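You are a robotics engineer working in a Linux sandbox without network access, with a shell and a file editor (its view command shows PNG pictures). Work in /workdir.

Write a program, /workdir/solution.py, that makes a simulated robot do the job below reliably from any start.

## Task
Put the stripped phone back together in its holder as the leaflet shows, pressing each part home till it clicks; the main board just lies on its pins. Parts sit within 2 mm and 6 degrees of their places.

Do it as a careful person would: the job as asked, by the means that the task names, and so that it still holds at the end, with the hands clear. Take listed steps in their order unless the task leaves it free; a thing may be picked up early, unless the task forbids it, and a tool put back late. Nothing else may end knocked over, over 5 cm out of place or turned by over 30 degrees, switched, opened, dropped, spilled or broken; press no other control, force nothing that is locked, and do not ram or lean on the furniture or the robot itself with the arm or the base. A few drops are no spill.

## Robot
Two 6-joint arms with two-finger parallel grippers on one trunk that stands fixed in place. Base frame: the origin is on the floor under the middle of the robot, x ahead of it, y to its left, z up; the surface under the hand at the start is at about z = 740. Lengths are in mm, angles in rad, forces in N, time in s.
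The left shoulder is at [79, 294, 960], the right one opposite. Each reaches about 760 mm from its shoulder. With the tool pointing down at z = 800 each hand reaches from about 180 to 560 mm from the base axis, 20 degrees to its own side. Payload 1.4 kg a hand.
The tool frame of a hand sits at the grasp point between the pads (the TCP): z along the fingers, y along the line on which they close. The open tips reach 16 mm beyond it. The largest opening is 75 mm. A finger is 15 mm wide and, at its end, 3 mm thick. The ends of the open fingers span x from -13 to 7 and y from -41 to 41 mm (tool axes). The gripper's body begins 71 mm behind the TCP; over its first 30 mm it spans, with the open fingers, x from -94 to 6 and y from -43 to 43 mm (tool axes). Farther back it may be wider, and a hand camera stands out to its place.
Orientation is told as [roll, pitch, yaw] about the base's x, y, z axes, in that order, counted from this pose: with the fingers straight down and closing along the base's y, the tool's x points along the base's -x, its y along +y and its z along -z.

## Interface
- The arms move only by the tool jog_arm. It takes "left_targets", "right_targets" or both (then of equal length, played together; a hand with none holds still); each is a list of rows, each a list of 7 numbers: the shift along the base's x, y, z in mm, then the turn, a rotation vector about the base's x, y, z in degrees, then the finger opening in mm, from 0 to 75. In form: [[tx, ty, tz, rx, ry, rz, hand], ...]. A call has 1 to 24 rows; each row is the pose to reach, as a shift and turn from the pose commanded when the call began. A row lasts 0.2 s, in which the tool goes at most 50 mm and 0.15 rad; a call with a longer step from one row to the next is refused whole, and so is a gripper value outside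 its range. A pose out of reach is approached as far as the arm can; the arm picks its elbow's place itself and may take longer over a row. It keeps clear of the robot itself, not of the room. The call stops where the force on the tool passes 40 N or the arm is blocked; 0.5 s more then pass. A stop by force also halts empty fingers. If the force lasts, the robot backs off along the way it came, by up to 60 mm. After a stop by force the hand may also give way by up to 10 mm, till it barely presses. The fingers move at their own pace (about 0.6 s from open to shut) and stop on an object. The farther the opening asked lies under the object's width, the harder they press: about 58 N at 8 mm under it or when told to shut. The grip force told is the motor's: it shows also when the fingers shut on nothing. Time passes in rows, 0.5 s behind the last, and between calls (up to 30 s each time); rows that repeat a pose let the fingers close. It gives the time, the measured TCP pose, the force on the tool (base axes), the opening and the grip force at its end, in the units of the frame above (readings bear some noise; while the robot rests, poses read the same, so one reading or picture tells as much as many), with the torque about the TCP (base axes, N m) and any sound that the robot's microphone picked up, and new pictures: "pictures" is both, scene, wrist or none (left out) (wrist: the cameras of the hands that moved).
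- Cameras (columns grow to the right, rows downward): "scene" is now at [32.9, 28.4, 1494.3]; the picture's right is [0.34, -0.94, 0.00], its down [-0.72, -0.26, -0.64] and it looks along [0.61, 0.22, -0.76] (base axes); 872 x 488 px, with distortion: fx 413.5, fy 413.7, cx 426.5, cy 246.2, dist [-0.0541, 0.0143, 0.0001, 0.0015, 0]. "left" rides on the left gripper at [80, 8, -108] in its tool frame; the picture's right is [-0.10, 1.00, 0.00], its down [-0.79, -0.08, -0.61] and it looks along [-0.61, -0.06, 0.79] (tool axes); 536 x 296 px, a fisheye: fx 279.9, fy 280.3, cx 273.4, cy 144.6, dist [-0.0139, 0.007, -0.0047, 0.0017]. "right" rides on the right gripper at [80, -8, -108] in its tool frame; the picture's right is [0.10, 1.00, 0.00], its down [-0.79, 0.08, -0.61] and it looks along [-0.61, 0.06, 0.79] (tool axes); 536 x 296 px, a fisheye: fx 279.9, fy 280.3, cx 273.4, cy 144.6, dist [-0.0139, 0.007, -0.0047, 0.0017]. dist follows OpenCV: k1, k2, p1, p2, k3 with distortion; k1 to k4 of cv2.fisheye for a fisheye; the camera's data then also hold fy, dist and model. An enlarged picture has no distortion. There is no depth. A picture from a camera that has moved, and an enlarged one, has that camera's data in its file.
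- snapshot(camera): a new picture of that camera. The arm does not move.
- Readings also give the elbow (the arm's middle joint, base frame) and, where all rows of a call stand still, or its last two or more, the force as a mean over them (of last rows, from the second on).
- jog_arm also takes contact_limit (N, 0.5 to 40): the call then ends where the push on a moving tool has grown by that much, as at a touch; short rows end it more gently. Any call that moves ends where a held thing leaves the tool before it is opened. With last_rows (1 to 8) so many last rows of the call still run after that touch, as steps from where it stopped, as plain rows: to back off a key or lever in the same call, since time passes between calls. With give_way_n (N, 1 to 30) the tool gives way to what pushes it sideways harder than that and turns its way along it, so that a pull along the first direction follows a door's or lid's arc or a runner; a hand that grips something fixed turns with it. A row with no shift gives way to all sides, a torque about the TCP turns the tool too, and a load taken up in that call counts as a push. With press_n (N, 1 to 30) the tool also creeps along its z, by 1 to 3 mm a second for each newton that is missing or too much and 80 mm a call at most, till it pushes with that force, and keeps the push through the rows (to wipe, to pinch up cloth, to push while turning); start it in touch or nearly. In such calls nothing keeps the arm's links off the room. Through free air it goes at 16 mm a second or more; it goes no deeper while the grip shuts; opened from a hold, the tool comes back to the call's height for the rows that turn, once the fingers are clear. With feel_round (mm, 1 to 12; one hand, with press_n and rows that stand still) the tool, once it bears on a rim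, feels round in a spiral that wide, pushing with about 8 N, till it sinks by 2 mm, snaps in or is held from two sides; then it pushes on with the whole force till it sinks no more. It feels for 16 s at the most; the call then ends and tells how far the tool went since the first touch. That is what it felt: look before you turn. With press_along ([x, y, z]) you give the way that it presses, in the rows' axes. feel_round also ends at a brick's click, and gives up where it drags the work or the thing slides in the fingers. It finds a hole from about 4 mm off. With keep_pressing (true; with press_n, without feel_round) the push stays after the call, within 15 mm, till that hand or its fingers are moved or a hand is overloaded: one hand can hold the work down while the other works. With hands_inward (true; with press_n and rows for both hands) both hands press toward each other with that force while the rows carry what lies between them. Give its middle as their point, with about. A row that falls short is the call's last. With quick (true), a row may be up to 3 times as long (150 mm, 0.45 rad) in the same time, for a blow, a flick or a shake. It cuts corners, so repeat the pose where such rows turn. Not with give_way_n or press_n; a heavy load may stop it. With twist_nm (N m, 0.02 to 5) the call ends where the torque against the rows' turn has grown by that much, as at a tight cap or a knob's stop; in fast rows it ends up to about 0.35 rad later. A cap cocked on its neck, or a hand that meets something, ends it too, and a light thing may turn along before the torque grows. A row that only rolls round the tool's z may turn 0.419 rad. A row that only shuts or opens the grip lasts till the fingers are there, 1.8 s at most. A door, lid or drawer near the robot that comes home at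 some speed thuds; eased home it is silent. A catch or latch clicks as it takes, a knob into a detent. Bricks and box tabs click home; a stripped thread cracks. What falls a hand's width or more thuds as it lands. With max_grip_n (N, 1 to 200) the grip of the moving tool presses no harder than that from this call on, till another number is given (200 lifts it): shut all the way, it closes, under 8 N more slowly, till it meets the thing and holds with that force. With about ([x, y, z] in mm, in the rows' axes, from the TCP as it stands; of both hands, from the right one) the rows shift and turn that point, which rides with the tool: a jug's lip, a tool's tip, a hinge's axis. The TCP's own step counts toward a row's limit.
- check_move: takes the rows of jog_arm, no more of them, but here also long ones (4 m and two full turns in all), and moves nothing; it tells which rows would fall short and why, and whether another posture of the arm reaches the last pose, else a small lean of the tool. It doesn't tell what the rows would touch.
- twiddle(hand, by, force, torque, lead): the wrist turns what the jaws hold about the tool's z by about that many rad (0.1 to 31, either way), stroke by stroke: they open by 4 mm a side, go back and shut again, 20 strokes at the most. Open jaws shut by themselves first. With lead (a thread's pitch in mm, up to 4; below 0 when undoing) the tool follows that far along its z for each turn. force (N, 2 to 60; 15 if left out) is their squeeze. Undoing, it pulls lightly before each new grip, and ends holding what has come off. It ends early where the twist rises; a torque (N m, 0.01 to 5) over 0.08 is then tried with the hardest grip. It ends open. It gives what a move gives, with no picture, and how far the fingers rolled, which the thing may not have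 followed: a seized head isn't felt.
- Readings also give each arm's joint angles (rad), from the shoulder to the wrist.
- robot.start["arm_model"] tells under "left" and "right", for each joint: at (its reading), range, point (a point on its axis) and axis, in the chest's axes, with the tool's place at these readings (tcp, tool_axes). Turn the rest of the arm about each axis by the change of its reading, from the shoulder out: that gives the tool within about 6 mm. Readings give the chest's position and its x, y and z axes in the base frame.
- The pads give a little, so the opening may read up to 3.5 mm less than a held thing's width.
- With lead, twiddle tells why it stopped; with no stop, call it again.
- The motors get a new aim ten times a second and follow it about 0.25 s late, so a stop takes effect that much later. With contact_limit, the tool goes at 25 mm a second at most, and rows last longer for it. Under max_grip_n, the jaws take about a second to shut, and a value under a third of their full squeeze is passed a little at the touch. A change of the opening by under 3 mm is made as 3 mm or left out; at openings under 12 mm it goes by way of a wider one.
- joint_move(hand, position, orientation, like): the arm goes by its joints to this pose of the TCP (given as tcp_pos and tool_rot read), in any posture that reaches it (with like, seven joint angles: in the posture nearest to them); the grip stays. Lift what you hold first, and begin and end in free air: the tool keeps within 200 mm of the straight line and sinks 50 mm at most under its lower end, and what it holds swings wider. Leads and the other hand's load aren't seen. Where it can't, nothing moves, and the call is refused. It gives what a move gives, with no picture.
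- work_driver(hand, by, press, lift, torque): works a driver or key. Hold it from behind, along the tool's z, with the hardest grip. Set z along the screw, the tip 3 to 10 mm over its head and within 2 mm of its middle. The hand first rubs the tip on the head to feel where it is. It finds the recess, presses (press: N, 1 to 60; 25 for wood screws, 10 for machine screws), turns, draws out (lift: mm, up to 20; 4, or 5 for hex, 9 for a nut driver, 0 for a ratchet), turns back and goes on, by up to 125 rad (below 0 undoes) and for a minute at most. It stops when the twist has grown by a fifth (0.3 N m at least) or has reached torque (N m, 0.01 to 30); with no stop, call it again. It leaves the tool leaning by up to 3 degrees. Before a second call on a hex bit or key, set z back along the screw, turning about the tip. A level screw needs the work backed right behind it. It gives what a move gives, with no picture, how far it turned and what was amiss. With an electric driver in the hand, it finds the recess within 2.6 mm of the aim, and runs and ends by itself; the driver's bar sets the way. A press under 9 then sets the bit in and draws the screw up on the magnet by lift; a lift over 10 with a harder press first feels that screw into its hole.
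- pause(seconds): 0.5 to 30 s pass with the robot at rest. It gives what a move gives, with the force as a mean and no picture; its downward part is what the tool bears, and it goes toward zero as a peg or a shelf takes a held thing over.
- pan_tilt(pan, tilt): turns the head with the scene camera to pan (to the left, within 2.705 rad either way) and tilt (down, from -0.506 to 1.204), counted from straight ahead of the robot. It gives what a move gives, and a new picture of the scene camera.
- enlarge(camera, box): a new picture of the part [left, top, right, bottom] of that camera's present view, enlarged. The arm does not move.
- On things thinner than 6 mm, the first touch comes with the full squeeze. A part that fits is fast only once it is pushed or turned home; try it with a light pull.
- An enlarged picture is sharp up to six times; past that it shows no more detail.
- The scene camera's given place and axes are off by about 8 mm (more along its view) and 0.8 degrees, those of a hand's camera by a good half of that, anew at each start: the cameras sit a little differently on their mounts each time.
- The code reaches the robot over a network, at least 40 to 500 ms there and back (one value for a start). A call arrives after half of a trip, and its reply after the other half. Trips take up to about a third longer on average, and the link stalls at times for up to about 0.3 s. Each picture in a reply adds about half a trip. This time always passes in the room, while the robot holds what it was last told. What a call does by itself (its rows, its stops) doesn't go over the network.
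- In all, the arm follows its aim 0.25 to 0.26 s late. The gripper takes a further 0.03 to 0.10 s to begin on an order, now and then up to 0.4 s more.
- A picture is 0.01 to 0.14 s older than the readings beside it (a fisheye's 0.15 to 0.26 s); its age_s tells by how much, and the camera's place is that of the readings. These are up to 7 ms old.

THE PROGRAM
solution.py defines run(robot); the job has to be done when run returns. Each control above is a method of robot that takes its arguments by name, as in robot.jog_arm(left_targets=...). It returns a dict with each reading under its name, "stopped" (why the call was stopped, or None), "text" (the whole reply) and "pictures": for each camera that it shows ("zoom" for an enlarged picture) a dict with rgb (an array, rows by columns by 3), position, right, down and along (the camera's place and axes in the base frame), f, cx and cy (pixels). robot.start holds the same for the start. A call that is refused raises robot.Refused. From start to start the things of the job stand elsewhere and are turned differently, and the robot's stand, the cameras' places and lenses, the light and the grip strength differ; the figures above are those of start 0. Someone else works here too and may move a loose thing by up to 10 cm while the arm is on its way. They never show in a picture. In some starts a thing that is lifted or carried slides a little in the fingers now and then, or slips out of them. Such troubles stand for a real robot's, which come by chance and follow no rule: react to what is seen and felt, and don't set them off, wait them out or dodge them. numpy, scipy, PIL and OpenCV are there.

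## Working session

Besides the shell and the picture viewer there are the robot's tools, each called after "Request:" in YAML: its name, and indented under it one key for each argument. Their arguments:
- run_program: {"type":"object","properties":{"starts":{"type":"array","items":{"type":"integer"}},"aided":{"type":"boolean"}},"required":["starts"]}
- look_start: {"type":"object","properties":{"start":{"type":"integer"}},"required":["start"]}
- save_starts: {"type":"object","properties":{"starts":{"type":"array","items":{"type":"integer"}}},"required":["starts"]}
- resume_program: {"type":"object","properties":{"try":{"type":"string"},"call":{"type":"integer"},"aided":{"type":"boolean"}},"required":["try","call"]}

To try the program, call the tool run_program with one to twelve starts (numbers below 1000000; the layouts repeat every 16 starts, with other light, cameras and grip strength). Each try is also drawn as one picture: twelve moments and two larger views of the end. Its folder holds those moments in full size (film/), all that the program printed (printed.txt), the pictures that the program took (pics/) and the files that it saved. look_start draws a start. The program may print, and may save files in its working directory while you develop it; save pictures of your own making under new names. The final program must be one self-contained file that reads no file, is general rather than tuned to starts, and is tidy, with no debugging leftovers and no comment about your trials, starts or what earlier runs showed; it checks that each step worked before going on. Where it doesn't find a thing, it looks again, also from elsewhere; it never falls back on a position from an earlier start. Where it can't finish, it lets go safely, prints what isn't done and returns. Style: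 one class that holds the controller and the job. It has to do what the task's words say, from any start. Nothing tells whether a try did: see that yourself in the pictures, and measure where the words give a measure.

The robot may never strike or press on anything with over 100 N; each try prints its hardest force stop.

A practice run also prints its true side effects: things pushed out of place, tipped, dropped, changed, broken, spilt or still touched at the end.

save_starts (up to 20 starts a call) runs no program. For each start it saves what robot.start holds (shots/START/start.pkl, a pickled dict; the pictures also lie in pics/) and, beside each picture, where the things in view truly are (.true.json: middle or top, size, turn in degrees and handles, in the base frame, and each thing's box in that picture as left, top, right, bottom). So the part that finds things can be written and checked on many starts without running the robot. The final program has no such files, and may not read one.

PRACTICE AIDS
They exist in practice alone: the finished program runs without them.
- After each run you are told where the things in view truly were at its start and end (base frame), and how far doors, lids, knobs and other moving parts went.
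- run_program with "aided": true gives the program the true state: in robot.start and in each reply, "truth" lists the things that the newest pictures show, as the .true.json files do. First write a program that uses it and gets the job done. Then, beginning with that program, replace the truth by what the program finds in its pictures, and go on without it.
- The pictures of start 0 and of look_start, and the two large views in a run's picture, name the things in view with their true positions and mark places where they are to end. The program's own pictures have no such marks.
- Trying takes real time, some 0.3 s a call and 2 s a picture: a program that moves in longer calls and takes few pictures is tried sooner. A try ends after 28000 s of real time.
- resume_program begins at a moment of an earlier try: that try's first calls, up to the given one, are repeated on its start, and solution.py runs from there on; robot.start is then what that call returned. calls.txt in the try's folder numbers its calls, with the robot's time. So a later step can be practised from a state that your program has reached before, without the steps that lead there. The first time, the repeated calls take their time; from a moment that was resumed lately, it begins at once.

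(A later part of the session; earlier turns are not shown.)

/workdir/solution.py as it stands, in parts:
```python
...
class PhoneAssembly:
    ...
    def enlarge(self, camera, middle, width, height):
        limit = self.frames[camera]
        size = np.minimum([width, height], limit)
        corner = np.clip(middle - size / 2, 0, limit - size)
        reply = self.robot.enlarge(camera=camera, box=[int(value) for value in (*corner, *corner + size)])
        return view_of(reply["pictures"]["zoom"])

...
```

Request:
run_program:
  starts: [116,117,118,119,120,121,122,123,124,125,126,127]

```text
start 116: the program ran to its end; ended at 613 s after 393 calls; force stops 0; side effects: none; picture: runs/045_start116/film.png
truly, at the start (base frame, mm): main board middle [464.0, 155.0, 756.0], turned -80.0 degrees; processor shield middle [535.0, 80.0, 756.0], turned -58.0 degrees; camera unit middle [595.0, 80.0, 758.0], turned -108.0 degrees; earpiece unit middle [600.0, -130.0, 757.0], turned -78.0 degrees; charging port unit middle [540.0, -133.0, 757.0], turned -160.0 degrees; loudspeaker unit middle [480.0, -130.0, 757.0], turned -65.0 degrees; vibration motor middle [475.0, 80.0, 757.0], turned -90.0 degrees; slim battery middle [560.0, -210.0, 757.0], turned -106.0 degrees; back cover middle [578.0, 165.0, 751.0], turned -90.0 degrees; clamped phone frame middle [530.0, -25.0, 765.0], turned -90.0 degrees; beige job board middle [530.0, -25.0, 748.0], turned -90.0 degrees
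truly, at the end (base frame, mm): main board middle [559.0, -25.0, 781.0], turned -90.0 degrees; camera unit middle [581.0, -10.0, 781.0], turned -90.0 degrees; earpiece unit middle [584.0, -38.0, 780.0], turned -90.0 degrees; charging port unit middle [478.0, -25.0, 780.0], turned -90.0 degrees; loudspeaker unit middle [479.0, -42.0, 780.0], turned -90.0 degrees; slim battery middle [517.0, -25.0, 781.0], turned -90.0 degrees; back cover middle [530.0, -25.0, 782.0], turned -90.0 degrees
The phone is back together.

start 117: the program ran to its end; ended at 799 s after 454 calls; force stops 0; side effects: none; picture: runs/045_start117/film.png
truly, at the start (base frame, mm): main board middle [464.0, 155.0, 756.0], turned -80.0 degrees; processor shield middle [535.0, 80.0, 756.0], turned -58.0 degrees; camera unit middle [595.0, 80.0, 758.0], turned -108.0 degrees; earpiece unit middle [600.0, -130.0, 757.0], turned -78.0 degrees; charging port unit middle [540.0, -133.0, 757.0], turned -160.0 degrees; loudspeaker unit middle [480.0, -130.0, 757.0], turned -65.0 degrees; vibration motor middle [475.0, 80.0, 757.0], turned -90.0 degrees; slim battery middle [560.0, -210.0, 757.0], turned -106.0 degrees; back cover middle [578.0, 165.0, 751.0], turned -90.0 degrees; clamped phone frame middle [530.0, -25.0, 765.0], turned -90.0 degrees; beige job board middle [530.0, -25.0, 748.0], turned -90.0 degrees
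truly, at the end (base frame, mm): main board middle [559.0, -25.0, 781.0], turned -90.0 degrees; processor shield middle [559.0, -25.0, 783.0], turned -90.0 degrees; camera unit middle [582.0, -10.0, 781.0], turned -90.0 degrees; charging port unit middle [479.0, -25.0, 780.0], turned -92.0 degrees; loudspeaker unit middle [480.0, -43.0, 780.0], turned -90.0 degrees; slim battery middle [518.0, -25.0, 781.0], turned -90.0 degrees; back cover middle [531.0, -25.0, 782.0], turned -90.0 degrees
The phone is back together.

start 118: the program ran to its end; ended at 639 s after 409 calls; force stops 0; side effects: none; picture: runs/045_start118/film.png
truly, at the start (base frame, mm): main board middle [464.0, 155.0, 756.0], turned -80.0 degrees; processor shield middle [535.0, 80.0, 756.0], turned -58.0 degrees; camera unit middle [595.0, 80.0, 758.0], turned -108.0 degrees; earpiece unit middle [600.0, -130.0, 757.0], turned -78.0 degrees; charging port unit middle [540.0, -133.0, 757.0], turned -160.0 degrees; loudspeaker unit middle [480.0, -130.0, 757.0], turned -65.0 degrees; vibration motor middle [475.0, 80.0, 757.0], turned -90.0 degrees; slim battery middle [560.0, -210.0, 757.0], turned -106.0 degrees; back cover middle [578.0, 165.0, 751.0], turned -90.0 degrees; clamped phone frame middle [530.0, -25.0, 765.0], turned -90.0 degrees; beige job board middle [530.0, -25.0, 748.0], turned -90.0 degrees
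truly, at the end (base frame, mm): main board middle [559.0, -25.0, 781.0], turned -90.0 degrees; processor shield middle [559.0, -25.0, 783.0], turned -90.0 degrees; camera unit middle [582.0, -10.0, 781.0], turned -90.0 degrees; charging port unit middle [479.0, -25.0, 780.0], turned -90.0 degrees; loudspeaker unit middle [480.0, -42.0, 780.0], turned -89.0 degrees; slim battery middle [518.0, -25.0, 781.0], turned -90.0 degrees; back cover middle [531.0, -25.0, 782.0], turned -90.0 degrees
With the main board: it does not lie as was thought.
The phone is back together.

start 119: the program ran to its end; ended at 617 s after 419 calls; force stops 0; side effects: none; picture: runs/045_start119/film.png
truly, at the start (base frame, mm): main board middle [464.0, 155.0, 756.0], turned -80.0 degrees; processor shield middle [535.0, 80.0, 756.0], turned -58.0 degrees; camera unit middle [595.0, 80.0, 758.0], turned -108.0 degrees; earpiece unit middle [600.0, -130.0, 757.0], turned -78.0 degrees; charging port unit middle [540.0, -133.0, 757.0], turned -160.0 degrees; loudspeaker unit middle [480.0, -130.0, 757.0], turned -65.0 degrees; vibration motor middle [475.0, 80.0, 757.0], turned -90.0 degrees; slim battery middle [560.0, -210.0, 757.0], turned -106.0 degrees; back cover middle [578.0, 165.0, 751.0], turned -90.0 degrees; clamped phone frame middle [530.0, -25.0, 765.0], turned -90.0 degrees; beige job board middle [530.0, -25.0, 748.0], turned -90.0 degrees
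truly, at the end (base frame, mm): main board middle [559.0, -25.0, 781.0], turned -90.0 degrees; processor shield middle [559.0, -25.0, 783.0], turned -90.0 degrees; camera unit middle [581.0, -10.0, 781.0], turned -90.0 degrees; charging port unit middle [478.0, -25.0, 780.0], turned -90.0 degrees; loudspeaker unit middle [479.0, -42.0, 780.0], turned -90.0 degrees; slim battery middle [517.0, -25.0, 781.0], turned -90.0 degrees; back cover middle [530.0, -25.0, 782.0], turned -90.0 degrees
The phone is back together.

start 120: the program ran to its end; ended at 815 s after 473 calls; force stops 0; side effects: none; picture: runs/045_start120/film.png
truly, at the start (base frame, mm): main board middle [464.0, 155.0, 756.0], turned -80.0 degrees; processor shield middle [535.0, 80.0, 756.0], turned -58.0 degrees; camera unit middle [595.0, 80.0, 758.0], turned -108.0 degrees; earpiece unit middle [600.0, -130.0, 757.0], turned -78.0 degrees; charging port unit middle [540.0, -133.0, 757.0], turned -160.0 degrees; loudspeaker unit middle [480.0, -130.0, 757.0], turned -65.0 degrees; vibration motor middle [475.0, 80.0, 757.0], turned -90.0 degrees; slim battery middle [560.0, -210.0, 757.0], turned -106.0 degrees; back cover middle [566.0, 185.0, 751.0], turned 12.0 degrees; clamped phone frame middle [530.0, -25.0, 765.0], turned -90.0 degrees; beige job board middle [530.0, -25.0, 748.0], turned -90.0 degrees
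truly, at the end (base frame, mm): main board middle [559.0, -26.0, 781.0], turned -90.0 degrees; processor shield middle [559.0, -26.0, 783.0], turned -90.0 degrees; camera unit middle [582.0, -10.0, 781.0], turned -90.0 degrees; earpiece unit middle [584.0, -38.0, 780.0], turned -90.0 degrees; charging port unit middle [479.0, -25.0, 780.0], turned -90.0 degrees; loudspeaker unit middle [480.0, -43.0, 780.0], turned -89.0 degrees; slim battery middle [518.0, -25.0, 781.0], turned -90.0 degrees; back cover middle [531.0, -25.0, 782.0], turned -90.0 degrees
With the camera: it is not clear how it sits in the fingers.
The phone is back together.

start 121: the program ran to its end; ended at 711 s after 414 calls; force stops 0; side effects: none; picture: runs/045_start121/film.png
truly, at the start (base frame, mm): main board middle [464.0, 155.0, 756.0], turned -80.0 degrees; processor shield middle [535.0, 80.0, 756.0], turned -58.0 degrees; camera unit middle [595.0, 80.0, 758.0], turned -108.0 degrees; earpiece unit middle [600.0, -130.0, 757.0], turned -78.0 degrees; charging port unit middle [540.0, -133.0, 757.0], turned -160.0 degrees; loudspeaker unit middle [480.0, -130.0, 757.0], turned -65.0 degrees; vibration motor middle [475.0, 80.0, 757.0], turned -90.0 degrees; slim battery middle [560.0, -210.0, 757.0], turned -106.0 degrees; back cover middle [578.0, 165.0, 751.0], turned -90.0 degrees; clamped phone frame middle [530.0, -25.0, 765.0], turned -90.0 degrees; beige job board middle [530.0, -25.0, 748.0], turned -90.0 degrees
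truly, at the end (base frame, mm): main board middle [559.0, -24.0, 781.0], turned -90.0 degrees; processor shield middle [559.0, -24.0, 783.0], turned -90.0 degrees; camera unit middle [582.0, -10.0, 781.0], turned -90.0 degrees; charging port unit middle [479.0, -25.0, 780.0], turned -88.0 degrees; loudspeaker unit middle [480.0, -42.0, 780.0], turned -89.0 degrees; slim battery middle [518.0, -25.0, 781.0], turned -90.0 degrees; back cover middle [531.0, -25.0, 782.0], turned -90.0 degrees
The phone is back together.

start 122: the program ran to its end; ended at 668 s after 466 calls; force stops 0; side effects: none; picture: runs/045_start122/film.png
truly, at the start (base frame, mm): main board middle [464.0, 155.0, 756.0], turned -80.0 degrees; processor shield middle [535.0, 80.0, 756.0], turned -58.0 degrees; camera unit middle [595.0, 80.0, 758.0], turned -108.0 degrees; earpiece unit middle [600.0, -130.0, 757.0], turned -78.0 degrees; charging port unit middle [540.0, -133.0, 757.0], turned -160.0 degrees; loudspeaker unit middle [480.0, -130.0, 757.0], turned -65.0 degrees; vibration motor middle [475.0, 80.0, 757.0], turned -90.0 degrees; slim battery middle [560.0, -210.0, 757.0], turned -106.0 degrees; back cover middle [583.0, 187.0, 751.0], turned -56.0 degrees; clamped phone frame middle [530.0, -25.0, 765.0], turned -90.0 degrees; beige job board middle [530.0, -25.0, 748.0], turned -90.0 degrees
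truly, at the end (base frame, mm): main board middle [559.0, -25.0, 781.0], turned -90.0 degrees; earpiece unit middle [584.0, -38.0, 780.0], turned -90.0 degrees; charging port unit middle [478.0, -25.0, 780.0], turned -89.0 degrees; loudspeaker unit middle [479.0, -42.0, 780.0], turned -90.0 degrees; vibration motor middle [478.0, -8.0, 780.0], turned -89.0 degrees; slim battery middle [517.0, -25.0, 781.0], turned -90.0 degrees; back cover middle [530.0, -25.0, 782.0], turned -90.0 degrees
The phone is back together.

start 123: the program ran to its end; ended at 1398 s after 376 calls; force stops 0; side effects: none; picture: runs/045_start123/film.png
truly, at the start (base frame, mm): main board middle [464.0, 155.0, 756.0], turned -80.0 degrees; processor shield middle [535.0, 80.0, 756.0], turned -58.0 degrees; camera unit middle [595.0, 80.0, 758.0], turned -108.0 degrees; earpiece unit middle [600.0, -130.0, 757.0], turned -78.0 degrees; charging port unit middle [540.0, -133.0, 757.0], turned -160.0 degrees; loudspeaker unit middle [480.0, -130.0, 757.0], turned -65.0 degrees; vibration motor middle [475.0, 80.0, 757.0], turned -90.0 degrees; slim battery middle [560.0, -210.0, 757.0], turned -106.0 degrees; back cover middle [578.0, 165.0, 751.0], turned -90.0 degrees; clamped phone frame middle [530.0, -25.0, 765.0], turned -90.0 degrees; beige job board middle [530.0, -25.0, 748.0], turned -90.0 degrees
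truly, at the end (base frame, mm): main board middle [464.0, 155.0, 756.0], turned -80.0 degrees; processor shield middle [535.0, 80.0, 756.0], turned -58.0 degrees; camera unit middle [670.0, -19.0, 744.0], turned -121.0 degrees; earpiece unit middle [584.0, -38.0, 780.0], turned -90.0 degrees; charging port unit middle [540.0, -133.0, 757.0], turned -160.0 degrees; loudspeaker unit middle [480.0, -130.0, 757.0], turned -65.0 degrees; vibration motor middle [475.0, 80.0, 757.0], turned -90.0 degrees; slim battery middle [560.0, -210.0, 757.0], turned -106.0 degrees; back cover middle [578.0, 165.0, 751.0], turned -90.0 degrees
With the camera: the left arm was stopped.
With the camera: it is out of reach.
With the camera: it is out of reach.
With the camera: it is out of reach.
With the camera: it is not where it was thought to be.
With the camera: it does not lie as was thought.
With the camera: it is not where it was thought to be.
With the camera: the fingers did not take it squarely.
With the camera: the fingers did not take it squarely.
With the camera: it is not where it was thought to be.
With the camera: it is out of reach.
With the camera: it is out of reach.
With the camera: it does not lie as was thought.
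With the camera: it is out of reach.
With the camera: it is out of reach.
With the camera: it is out of reach.
With the camera: it is out of reach.
With the camera: it is out of reach.
With the camera: it is out of reach.
With the camera: it is out of reach.
With the camera: it does not lie as was thought.
With the camera: it is out of reach.
Given up: the camera does not go home. Not fitted: camera, charging port, motor, loudspeaker, main board, shield, battery, back cover.

start 124: the program ran to its end; ended at 597 s after 417 calls; force stops 0; side effects: none; picture: runs/045_start124/film.png
truly, at the start (base frame, mm): main board middle [464.0, 155.0, 756.0], turned -80.0 degrees; processor shield middle [535.0, 80.0, 756.0], turned -58.0 degrees; camera unit middle [595.0, 80.0, 758.0], turned -108.0 degrees; earpiece unit middle [600.0, -130.0, 757.0], turned -78.0 degrees; charging port unit middle [540.0, -133.0, 757.0], turned -160.0 degrees; loudspeaker unit middle [480.0, -130.0, 757.0], turned -65.0 degrees; vibration motor middle [475.0, 80.0, 757.0], turned -90.0 degrees; slim battery middle [560.0, -210.0, 757.0], turned -106.0 degrees; back cover middle [578.0, 165.0, 751.0], turned -90.0 degrees; clamped phone frame middle [530.0, -25.0, 765.0], turned -90.0 degrees; beige job board middle [530.0, -25.0, 748.0], turned -90.0 degrees
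truly, at the end (base frame, mm): main board middle [559.0, -25.0, 781.0], turned -90.0 degrees; processor shield middle [559.0, -25.0, 783.0], turned -89.0 degrees; camera unit middle [581.0, -10.0, 781.0], turned -90.0 degrees; loudspeaker unit middle [479.0, -42.0, 780.0], turned -90.0 degrees; vibration motor middle [478.0, -8.0, 780.0], turned -86.0 degrees; slim battery middle [517.0, -25.0, 781.0], turned -90.0 degrees; back cover middle [530.0, -25.0, 782.0], turned -90.0 degrees
The phone is back together.

start 125: the program ran to its end; ended at 952 s after 519 calls; force stops 0; side effects: none; picture: runs/045_start125/film.png
truly, at the start (base frame, mm): main board middle [464.0, 155.0, 756.0], turned -80.0 degrees; processor shield middle [535.0, 80.0, 756.0], turned -58.0 degrees; camera unit middle [595.0, 80.0, 758.0], turned -108.0 degrees; earpiece unit middle [600.0, -130.0, 757.0], turned -78.0 degrees; charging port unit middle [540.0, -133.0, 757.0], turned -160.0 degrees; loudspeaker unit middle [480.0, -130.0, 757.0], turned -65.0 degrees; vibration motor middle [475.0, 80.0, 757.0], turned -90.0 degrees; slim battery middle [560.0, -210.0, 757.0], turned -106.0 degrees; back cover middle [572.0, 181.0, 751.0], turned 83.0 degrees; clamped phone frame middle [530.0, -25.0, 765.0], turned -90.0 degrees; beige job board middle [530.0, -25.0, 748.0], turned -90.0 degrees
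truly, at the end (base frame, mm): main board middle [559.0, -25.0, 781.0], turned -90.0 degrees; processor shield middle [559.0, -25.0, 783.0], turned -90.0 degrees; camera unit middle [582.0, -10.0, 781.0], turned -90.0 degrees; charging port unit middle [479.0, -25.0, 780.0], turned -89.0 degrees; loudspeaker unit middle [480.0, -43.0, 780.0], turned -90.0 degrees; vibration motor middle [479.0, -8.0, 780.0], turned -89.0 degrees; slim battery middle [518.0, -25.0, 781.0], turned -90.0 degrees; back cover middle [531.0, -25.0, 782.0], turned -90.0 degrees
With the shield: it is not clear how it sits in the fingers.
With the shield: it is not clear how it sits in the fingers.
The phone is back together.

start 126: the program ran to its end; ended at 970 s after 707 calls; force stops 1, the hardest at 40 N; side effects: none; picture: runs/045_start126/film.png
truly, at the start (base frame, mm): main board middle [464.0, 105.0, 756.0], turned -80.0 degrees; processor shield middle [535.0, 30.0, 756.0], turned -58.0 degrees; camera unit middle [595.0, 30.0, 758.0], turned -108.0 degrees; earpiece unit middle [600.0, -180.0, 757.0], turned -78.0 degrees; charging port unit middle [540.0, -183.0, 757.0], turned -160.0 degrees; loudspeaker unit middle [480.0, -180.0, 757.0], turned -65.0 degrees; vibration motor middle [475.0, 30.0, 757.0], turned -90.0 degrees; slim battery middle [560.0, -260.0, 757.0], turned -106.0 degrees; back cover middle [547.0, 130.0, 751.0], turned -13.0 degrees; clamped phone frame middle [530.0, -75.0, 765.0], turned -90.0 degrees; beige job board middle [530.0, -75.0, 748.0], turned -90.0 degrees
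truly, at the end (base frame, mm): main board middle [559.0, -75.0, 781.0], turned -90.0 degrees; processor shield middle [559.0, -75.0, 783.0], turned -90.0 degrees; camera unit middle [582.0, -60.0, 781.0], turned -90.0 degrees; loudspeaker unit middle [480.0, -92.0, 780.0], turned -90.0 degrees; slim battery middle [518.0, -75.0, 781.0], turned -90.0 degrees; back cover middle [531.0, -75.0, 782.0], turned -90.0 degrees; clamped phone frame middle [531.0, -75.0, 765.0], turned -90.0 degrees; beige job board middle [531.0, -75.0, 748.0], turned -90.0 degrees
With the camera: it does not find its guides.
With the camera: it does not find its guides.
With the back cover: the right arm was stopped.
The phone is back together.

start 127: the program ran to its end; ended at 860 s after 636 calls; force stops 0; side effects: none; picture: runs/045_start127/film.png
truly, at the start (base frame, mm): main board middle [464.0, 155.0, 756.0], turned -80.0 degrees; processor shield middle [535.0, 80.0, 756.0], turned -58.0 degrees; camera unit middle [595.0, 80.0, 758.0], turned -108.0 degrees; earpiece unit middle [600.0, -130.0, 757.0], turned -78.0 degrees; charging port unit middle [540.0, -133.0, 757.0], turned -160.0 degrees; loudspeaker unit middle [480.0, -130.0, 757.0], turned -65.0 degrees; vibration motor middle [475.0, 80.0, 757.0], turned -90.0 degrees; slim battery middle [560.0, -210.0, 757.0], turned -106.0 degrees; back cover middle [560.0, 176.0, 751.0], turned -90.0 degrees; clamped phone frame middle [530.0, -25.0, 765.0], turned -90.0 degrees; beige job board middle [530.0, -25.0, 748.0], turned -90.0 degrees
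truly, at the end (base frame, mm): main board middle [559.0, -26.0, 781.0], turned -90.0 degrees; earpiece unit middle [584.0, -38.0, 780.0], turned -91.0 degrees; charging port unit middle [479.0, -25.0, 780.0], turned -89.0 degrees; loudspeaker unit middle [480.0, -43.0, 780.0], turned -92.0 degrees; slim battery middle [518.0, -25.0, 781.0], turned -90.0 degrees; back cover middle [531.0, -25.0, 782.0], turned -90.0 degrees
With the camera: the hand does not line up.
With the main board: it is not clear how it sits in the fingers.
With the main board: it is not clear how it sits in the fingers.
The phone is back together.
```

```bash
cd /workdir; cat last.py; ls runs/045_start123 | head; head -90 runs/045_start123/calls.txt | cut -c1-220
```

```text
import sys,glob,cv2,numpy as np
# last.py run n0 n1 cols size : montage of pictures n0..n1 (python slice) of a run
run=sys.argv[1]; fs=sorted(glob.glob(f'runs/{run}/pics/*.png'))
a,b=int(sys.argv[2]),int(sys.argv[3]); cols=int(sys.argv[4]); S=int(sys.argv[5])
fs=fs[a:b if b else None]
T=[]
for f in fs:
    im=cv2.imread(f); k=S/max(im.shape[:2]); im=cv2.resize(im,None,fx=k,fy=k,interpolation=cv2.INTER_AREA)
    t=np.zeros((S,S,3),np.uint8); t[:im.shape[0],:im.shape[1]]=im[:S,:S]
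    cv2.putText(t,f.split('/')[-1][:-4],(3,14),0,0.45,(255,0,255),1); T.append(t)
while len(T)%cols: T.append(np.zeros_like(T[0]))
cv2.imwrite('pics/v.png',np.vstack([np.hstack(T[i:i+cols]) for i in range(0,len(T),cols)]))
calls.txt
film
film.png
pics
printed.txt
solution.py
1 0.8 s joint_move
2 1.6 s joint_move
3 3.8 s jog_arm
4 5.4 s jog_arm
5 6.7 s pan_tilt
6 8.8 s enlarge
7 9.0 s enlarge
8 9.2 s enlarge
9 27.9 s jog_arm
10 28.6 s jog_arm
11 28.7 s enlarge
12 31.0 s jog_arm
13 31.8 s jog_arm
14 31.9 s enlarge
15 37.0 s jog_arm
16 37.7 s jog_arm
17 37.8 s enlarge
18 40.6 s jog_arm
19 41.4 s jog_arm
20 41.5 s enlarge
21 47.2 s jog_arm
22 48.0 s jog_arm
23 51.4 s jog_arm
24 52.2 s jog_arm
25 52.3 s enlarge
26 54.6 s jog_arm
27 55.4 s jog_arm
28 55.5 s enlarge
29 60.5 s jog_arm
30 61.2 s jog_arm
31 61.3 s enlarge
32 64.0 s jog_arm
33 64.8 s jog_arm
34 64.9 s enlarge
35 68.1 s jog_arm
36 68.9 s jog_arm
37 69.0 s enlarge
38 70.5 s jog_arm
39 71.5 s jog_arm
40 72.5 s jog_arm
41 73.5 s jog_arm
42 74.5 s jog_arm
43 75.9 s jog_arm
44 77.3 s jog_arm
45 78.7 s jog_arm
46 79.7 s jog_arm
47 80.5 s jog_arm
48 83.2 s jog_arm
49 84.4 s jog_arm
50 85.8 s jog_arm
51 88.2 s jog_arm
52 89.0 s jog_arm
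53 89.1 s enlarge
54 90.8 s jog_arm
55 91.8 s jog_arm
56 93.0 s jog_arm
57 93.1 s enlarge
58 94.4 s jog_arm
59 95.4 s jog_arm
60 96.4 s jog_arm
61 97.4 s jog_arm
62 98.4 s jog_arm
63 99.4 s jog_arm
64 100.4 s jog_arm
65 101.6 s jog_arm
66 102.6 s jog_arm
67 103.6 s jog_arm
68 104.4 s jog_arm
69 107.4 s jog_arm
70 108.2 s jog_arm
71 108.2 s enlarge
72 110.0 s jog_arm
73 111.4 s jog_arm
74 112.7 s jog_arm
75 112.8 s enlarge
76 116.9 s jog_arm
77 117.9 s jog_arm
78 118.7 s jog_arm
79 119.7 s jog_arm
80 121.9 s jog_arm
81 123.5 s jog_arm
82 125.0 s jog_arm
83 126.4 s jog_arm
84 132.1 s jog_arm
85 137.4 s jog_arm
86 138.4 s jog_arm
87 139.2 s jog_arm
88 139.3 s enlarge
89 140.5 s jog_arm
90 141.3 s jog_arm
```

View /workdir/runs/045_start123/film.png

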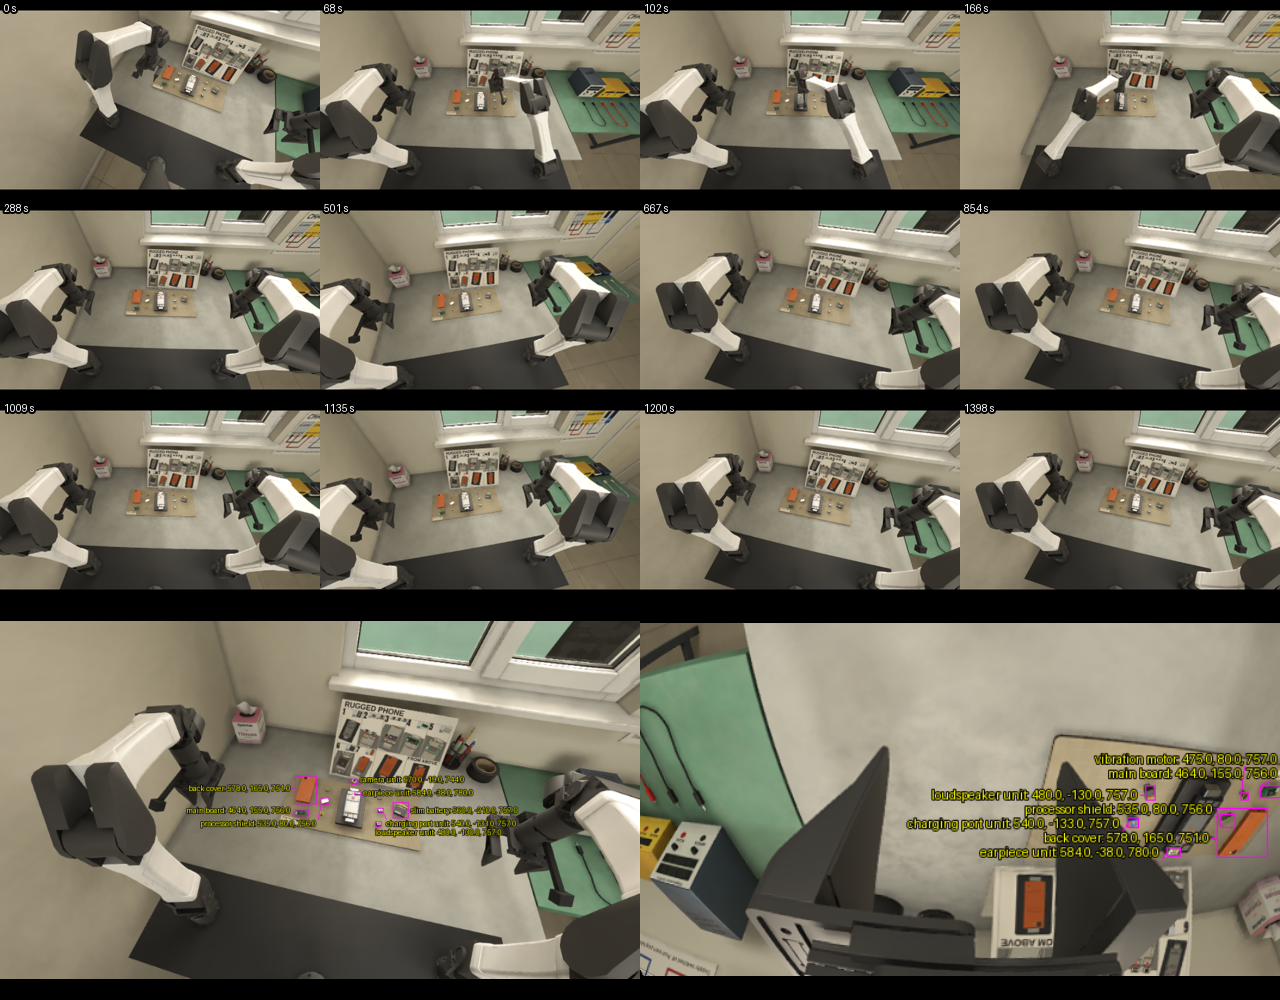

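```bash
cd /workdir; sed -n 88,150p runs/045_start123/calls.txt | cut -c1-220 | tr '\n' ';'; ls runs/045_start123/pics | grep png | head -40 | tr '\n' ' '; python3 last.py 045_start123 15 33 6 300; cat wk.py | head -30
```

```text
88 139.3 s enlarge;89 140.5 s jog_arm;90 141.3 s jog_arm;91 142.1 s jog_arm;92 143.1 s jog_arm;93 144.1 s jog_arm;94 145.0 s jog_arm;95 146.1 s jog_arm;96 146.9 s jog_arm;97 147.9 s jog_arm;98 148.7 s jog_arm;99 151.2 s jog_arm;100 152.3 s jog_arm;101 153.8 s jog_arm;102 156.6 s jog_arm;103 157.6 s jog_arm;104 157.6 s enlarge;105 159.0 s jog_arm;106 159.8 s jog_arm;107 160.9 s jog_arm;108 162.3 s jog_arm;109 163.1 s jog_arm;110 163.2 s enlarge;111 164.7 s jog_arm;112 165.7 s jog_arm;113 166.7 s jog_arm;114 167.8 s jog_arm;115 168.8 s jog_arm;116 169.9 s jog_arm;117 171.0 s jog_arm;118 171.8 s jog_arm;119 172.9 s jog_arm;120 173.7 s jog_arm;121 176.7 s jog_arm;122 177.5 s jog_arm;123 177.6 s enlarge;124 179.3 s jog_arm;125 180.7 s jog_arm;126 182.0 s jog_arm;127 182.8 s jog_arm;128 182.9 s enlarge;129 186.7 s jog_arm;130 188.1 s jog_arm;131 189.1 s jog_arm;132 190.6 s jog_arm;133 192.2 s jog_arm;134 194.4 s jog_arm;135 196.0 s jog_arm;136 197.6 s jog_arm;137 199.1 s jog_arm;138 200.7 s jog_arm;139 202.1 s jog_arm;140 203.5 s jog_arm;141 204.8 s jog_arm;142 205.6 s jog_arm;143 205.7 s enlarge;144 209.7 s jog_arm;145 210.7 s jog_arm;146 211.7 s jog_arm;147 212.8 s jog_arm;148 213.6 s jog_arm;149 214.4 s jog_arm;150 216.6 s jog_arm;000_left.png 000_right.png 000_scene.png 006_scene.png 007_zoom.png 008_zoom.png 009_zoom.png 013_zoom.png 016_zoom.png 020_zoom.png 023_zoom.png 029_zoom.png 033_zoom.png 037_zoom.png 040_zoom.png 044_zoom.png 063_zoom.png 068_zoom.png 085_zoom.png 089_zoom.png 106_zoom.png 124_zoom.png 130_zoom.png 145_zoom.png 150_zoom.png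 167_zoom.png 187_zoom.png 191_scene.png 192_zoom.png 193_zoom.png 194_zoom.png 195_scene.png 196_zoom.png 197_zoom.png 198_zoom.png 203_zoom.png 207_scene.png 208_zoom.png 209_zoom.png 210_zoom.png import sys,re
last=0
for l in open(f'runs/{sys.argv[1]}/notes.txt'):
    if re.search('DROPPED|DONE|Error|WRECK|PLAN|SPOTTED|FOUND|LAID|GAVE|^With|STOPPED|HEARD',l):
        l=re.sub(r'cpu [\d.]+','',l); l=re.sub(r'(-?\d+)\.\d\b',r'\1',l); l=l.replace("'true', ",'').replace('(true ','(')
        if len(sys.argv)>2 and not int(sys.argv[2])<=int((re.match(r'\[(\d+)',l) or [0,last])[1])<=int(sys.argv[3]):
            last=(re.match(r'\[(\d+)',l) or [0,last])[1] if 'last' in dir() else 0; continue
        last=(re.match(r'\[(\d+)',l) or [0,last if 'last' in dir() else 0])[1]
        print(re.sub(r' \d+s\]',']',l).rstrip()[:150])
```

View /workdir/pics/v.png

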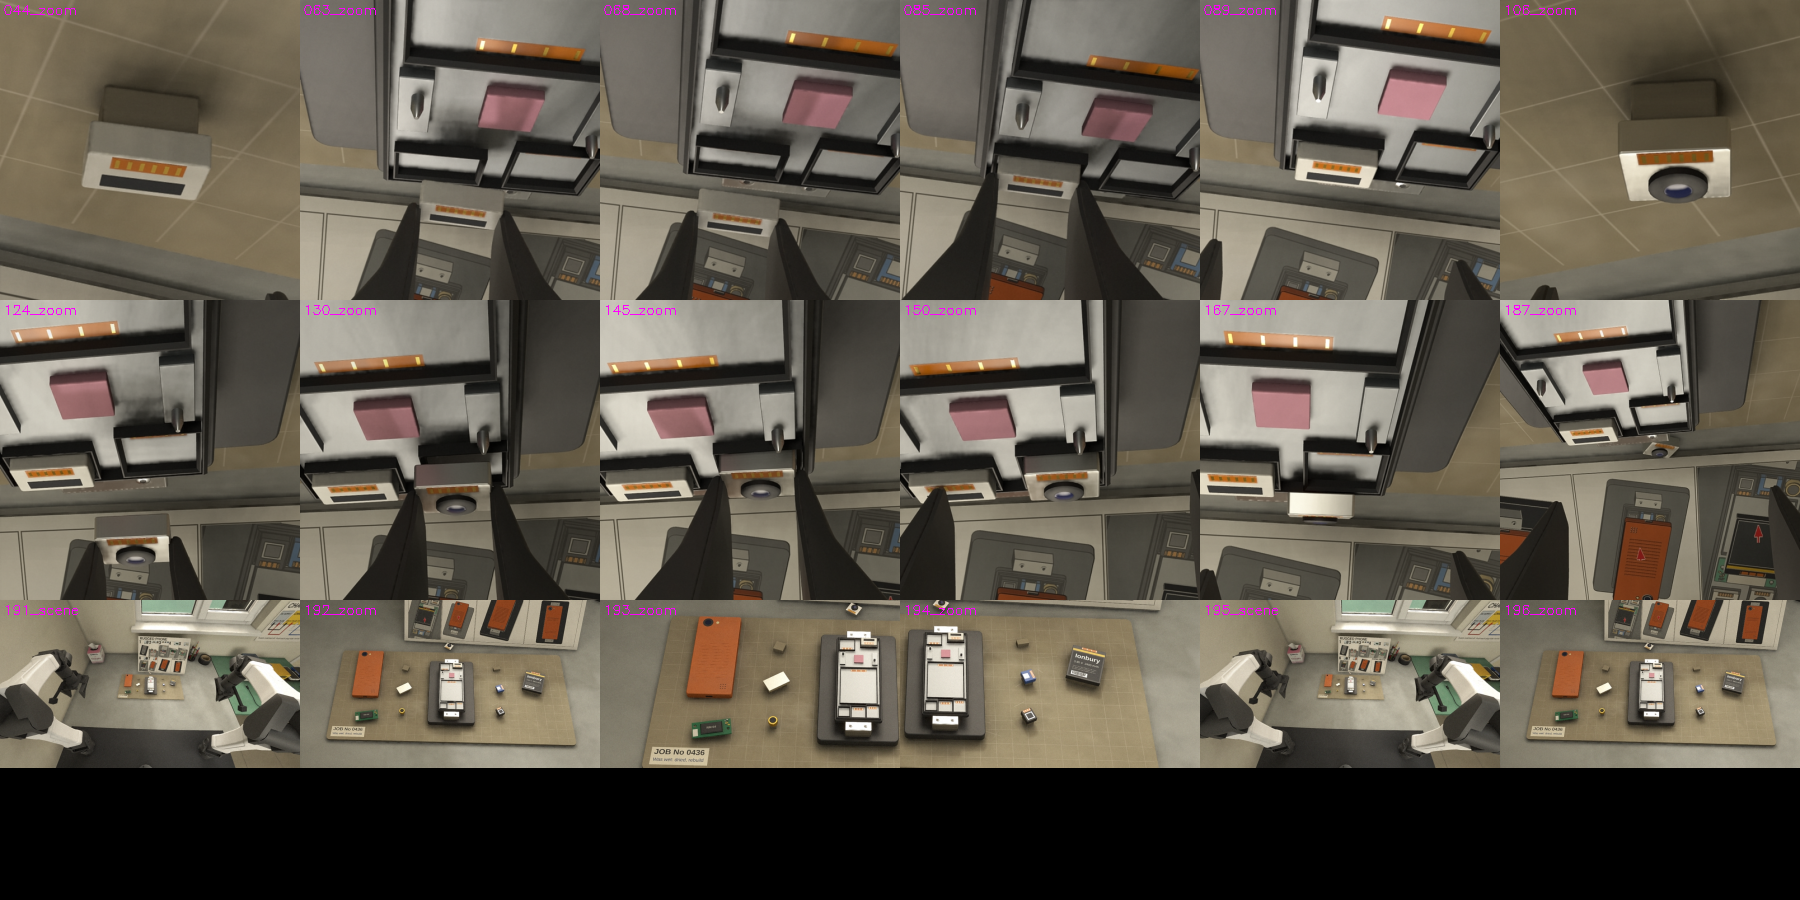

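```bash
cd /workdir; python3 last.py 045_start123 22 26 4 480; cp pics/v.png pics/v1.png; for r in 116 117 118 119 121 122; do grep -n "" runs/045_start$r/calls.txt | grep -c enlarge; done; python3 - <<'EOF'
import glob,cv2,numpy as np
rows=[]
for r in (116,117,118,119,121,122,124):
    fs=sorted(glob.glob(f'runs/045_start{r}/pics/*.png'))[20:27]
    T=[]
    for f in fs:
        im=cv2.imread(f); k=260/max(im.shape[:2]); im=cv2.resize(im,None,fx=k,fy=k,interpolation=cv2.INTER_AREA)
        t=np.zeros((260,260,3),np.uint8); t[:im.shape[0],:im.shape[1]]=im[:260,:260]
        cv2.putText(t,str(r)+' '+f.split('/')[-1][:-4],(3,14),0,0.45,(255,0,255),1); T.append(t)
    rows.append(np.hstack(T))
cv2.imwrite('pics/v2.png',np.vstack(rows))
EOF
```

```text
57
59
61
58
59
60
```

View /workdir/pics/v1.png

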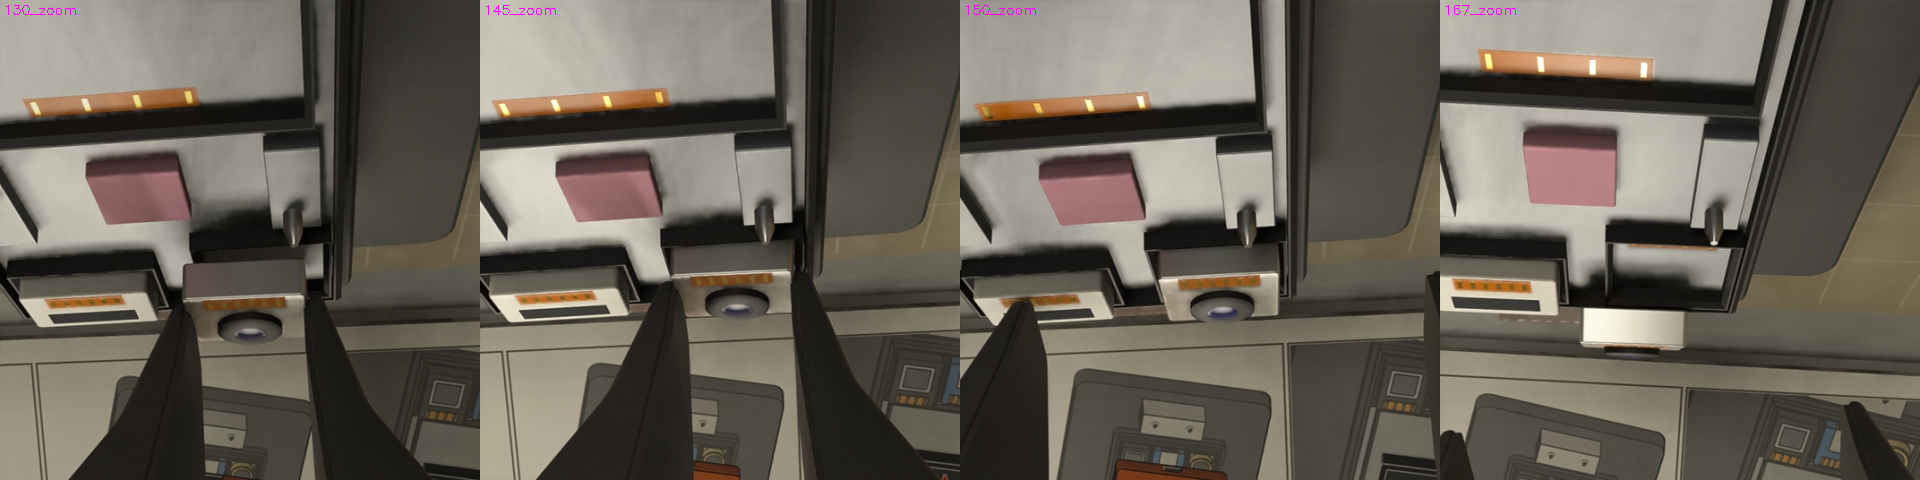

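View /workdir/pics/v2.png

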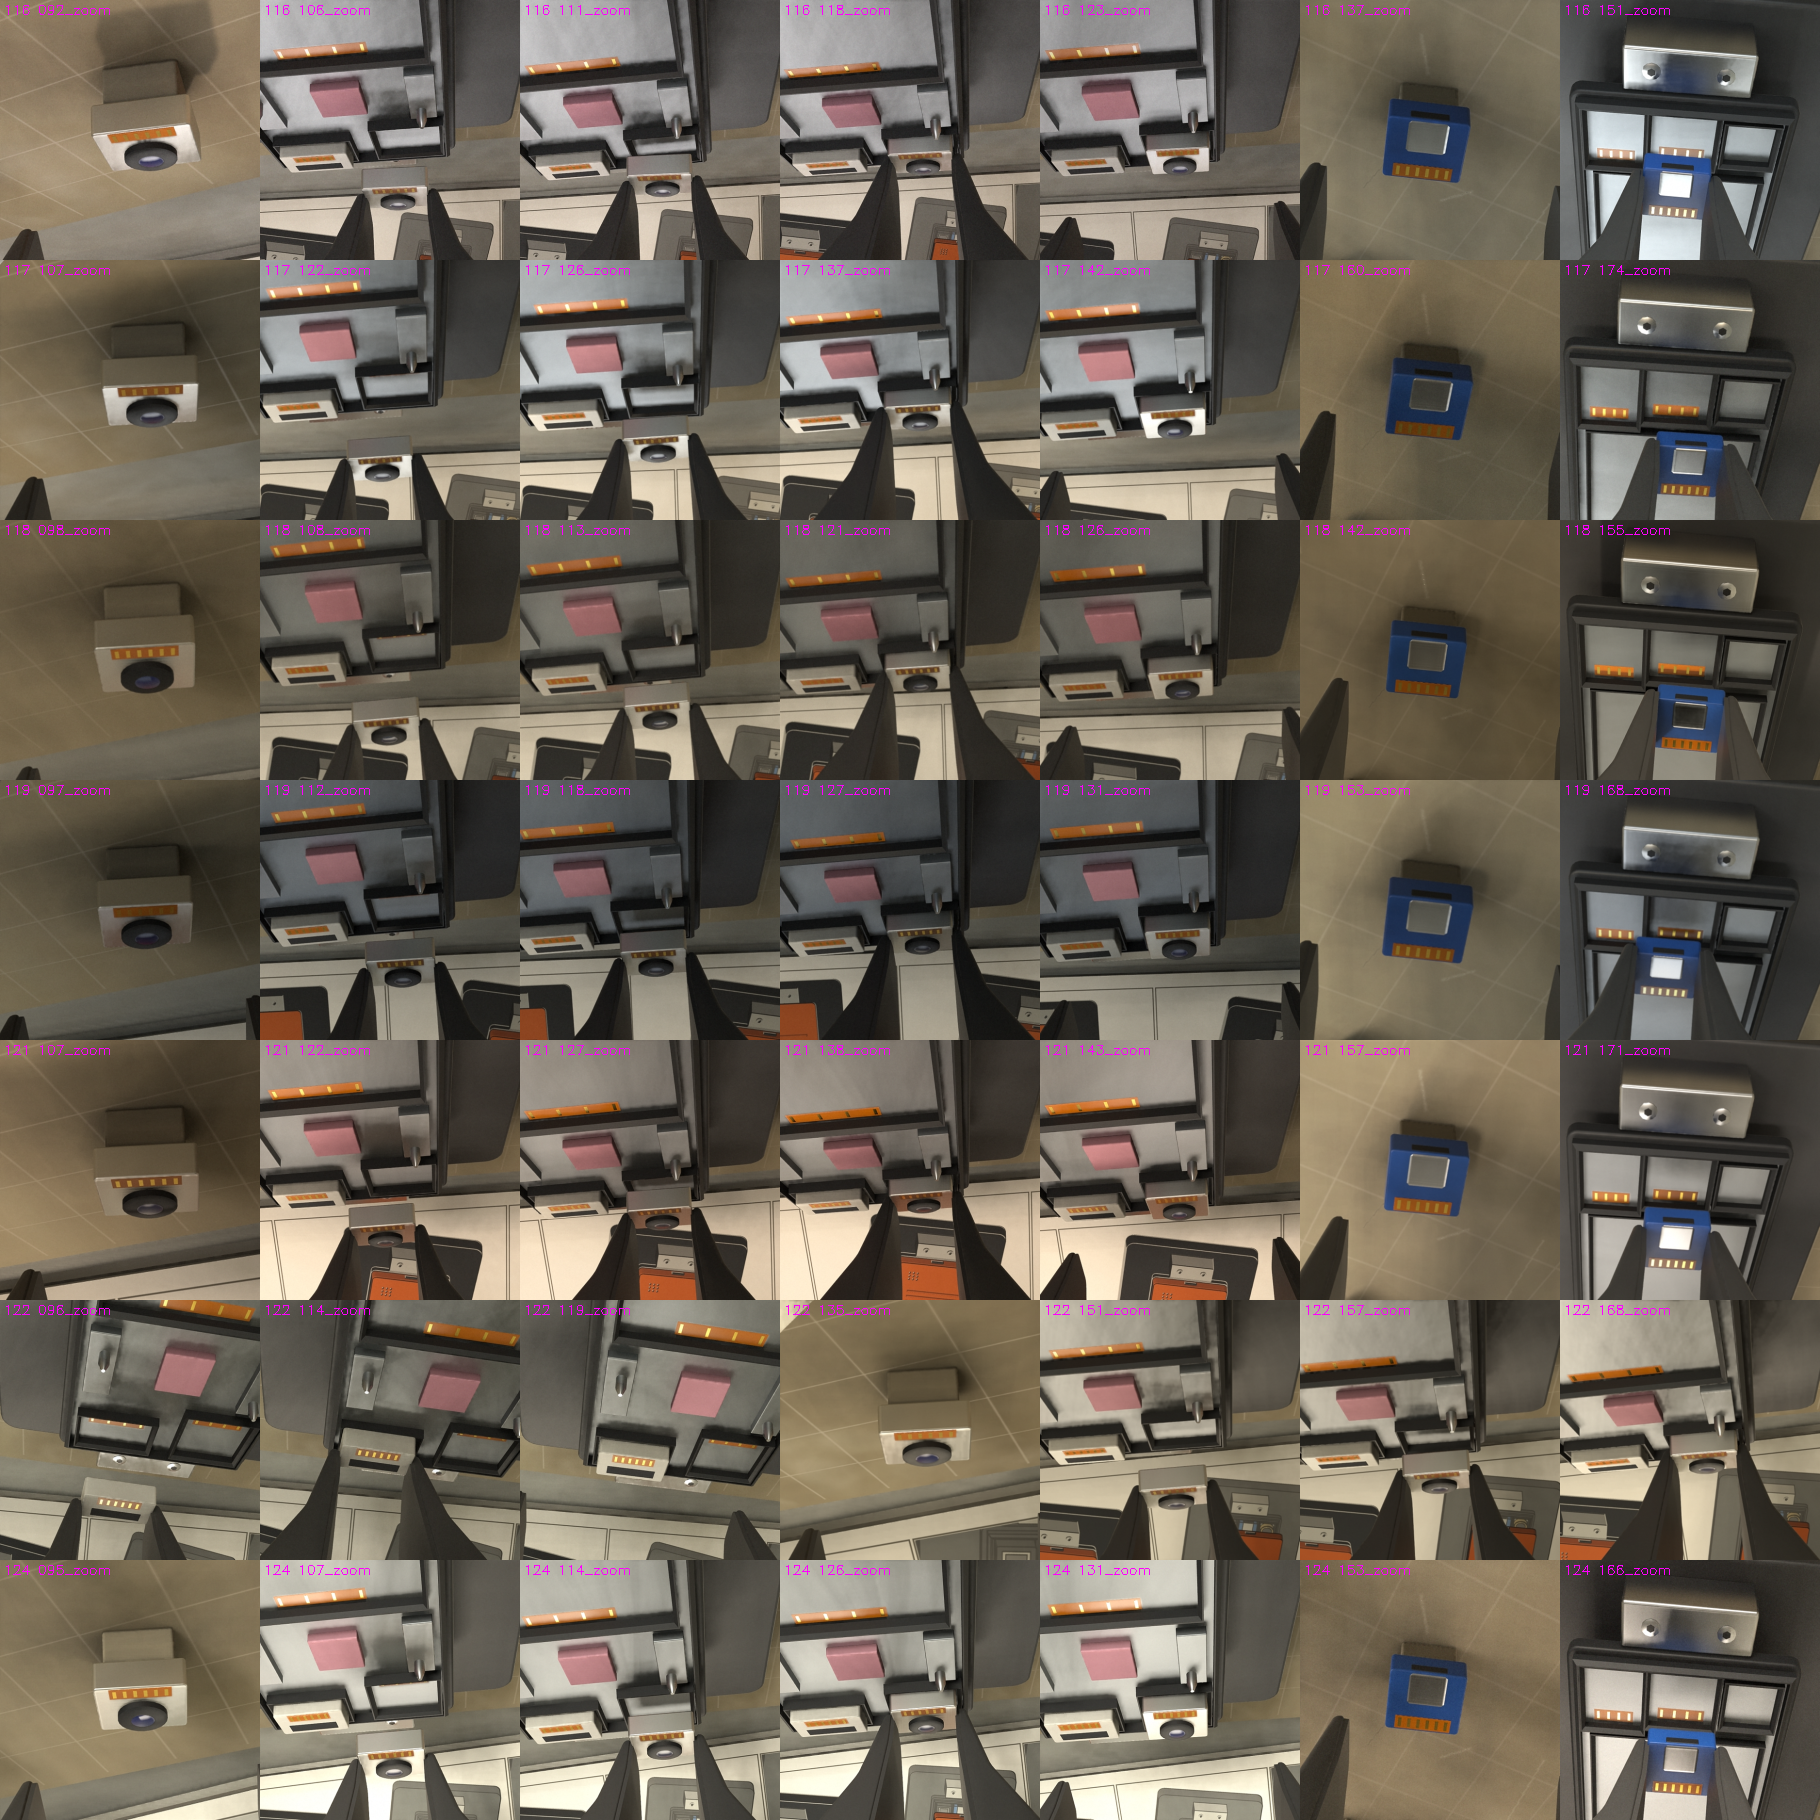

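```bash
cd /workdir; cat > stub.py <<'EOF'
import numpy as np
def run(robot):
    s = robot.start
    print({k: v for k, v in s.items() if k.startswith('left') or k in ('stopped', 'heard', 'time')})
    print(s['text'][:600])
    r = robot.snapshot(camera='left')
    print([t for t in r.get('truth', []) if 'camera' in str(t) or 'hand' in str(t.get('name', ''))])
    robot.enlarge(camera='left', box=[200, 90, 350, 240])
EOF
cp stub.py solution.py; grep -n "camera" p1.py | head; grep -n "def fingers_at" -A14 p*.py | grep -E "^p[123].py" | head -30
```

```text
4:it, Y toward its camera end, Z up. Lengths are in mm, angles in rad, forces in N.
255:    "camera": part((18, 16, 6), (-15, 51, 0), [
296:    *[wall for name in ("camera", "earpiece", "charging port", "loudspeaker", "motor", "battery")
309:# hand's camera sees, each with a number of points.
p1.py:339:def fingers_at(place, turn, lean, depth):
p1.py-340-    """The tool's pose with its pads that deep below a place, turned about the vertical and leaning forward."""
p1.py-341-    tool = pose(yaw=turn) @ motion([0, 0, 0, lean, 0, 0]) @ DOWN
p1.py-342-    pad = apply(tool, PAD)
p1.py-343-    lowest = pad[:, 2].min()
p1.py-344-    tool[:3, 3] = -np.r_[pad[pad[:, 2] <= lowest + depth, :2].mean(0), lowest + depth]
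p1.py-345-    return pose(*place) @ tool
```

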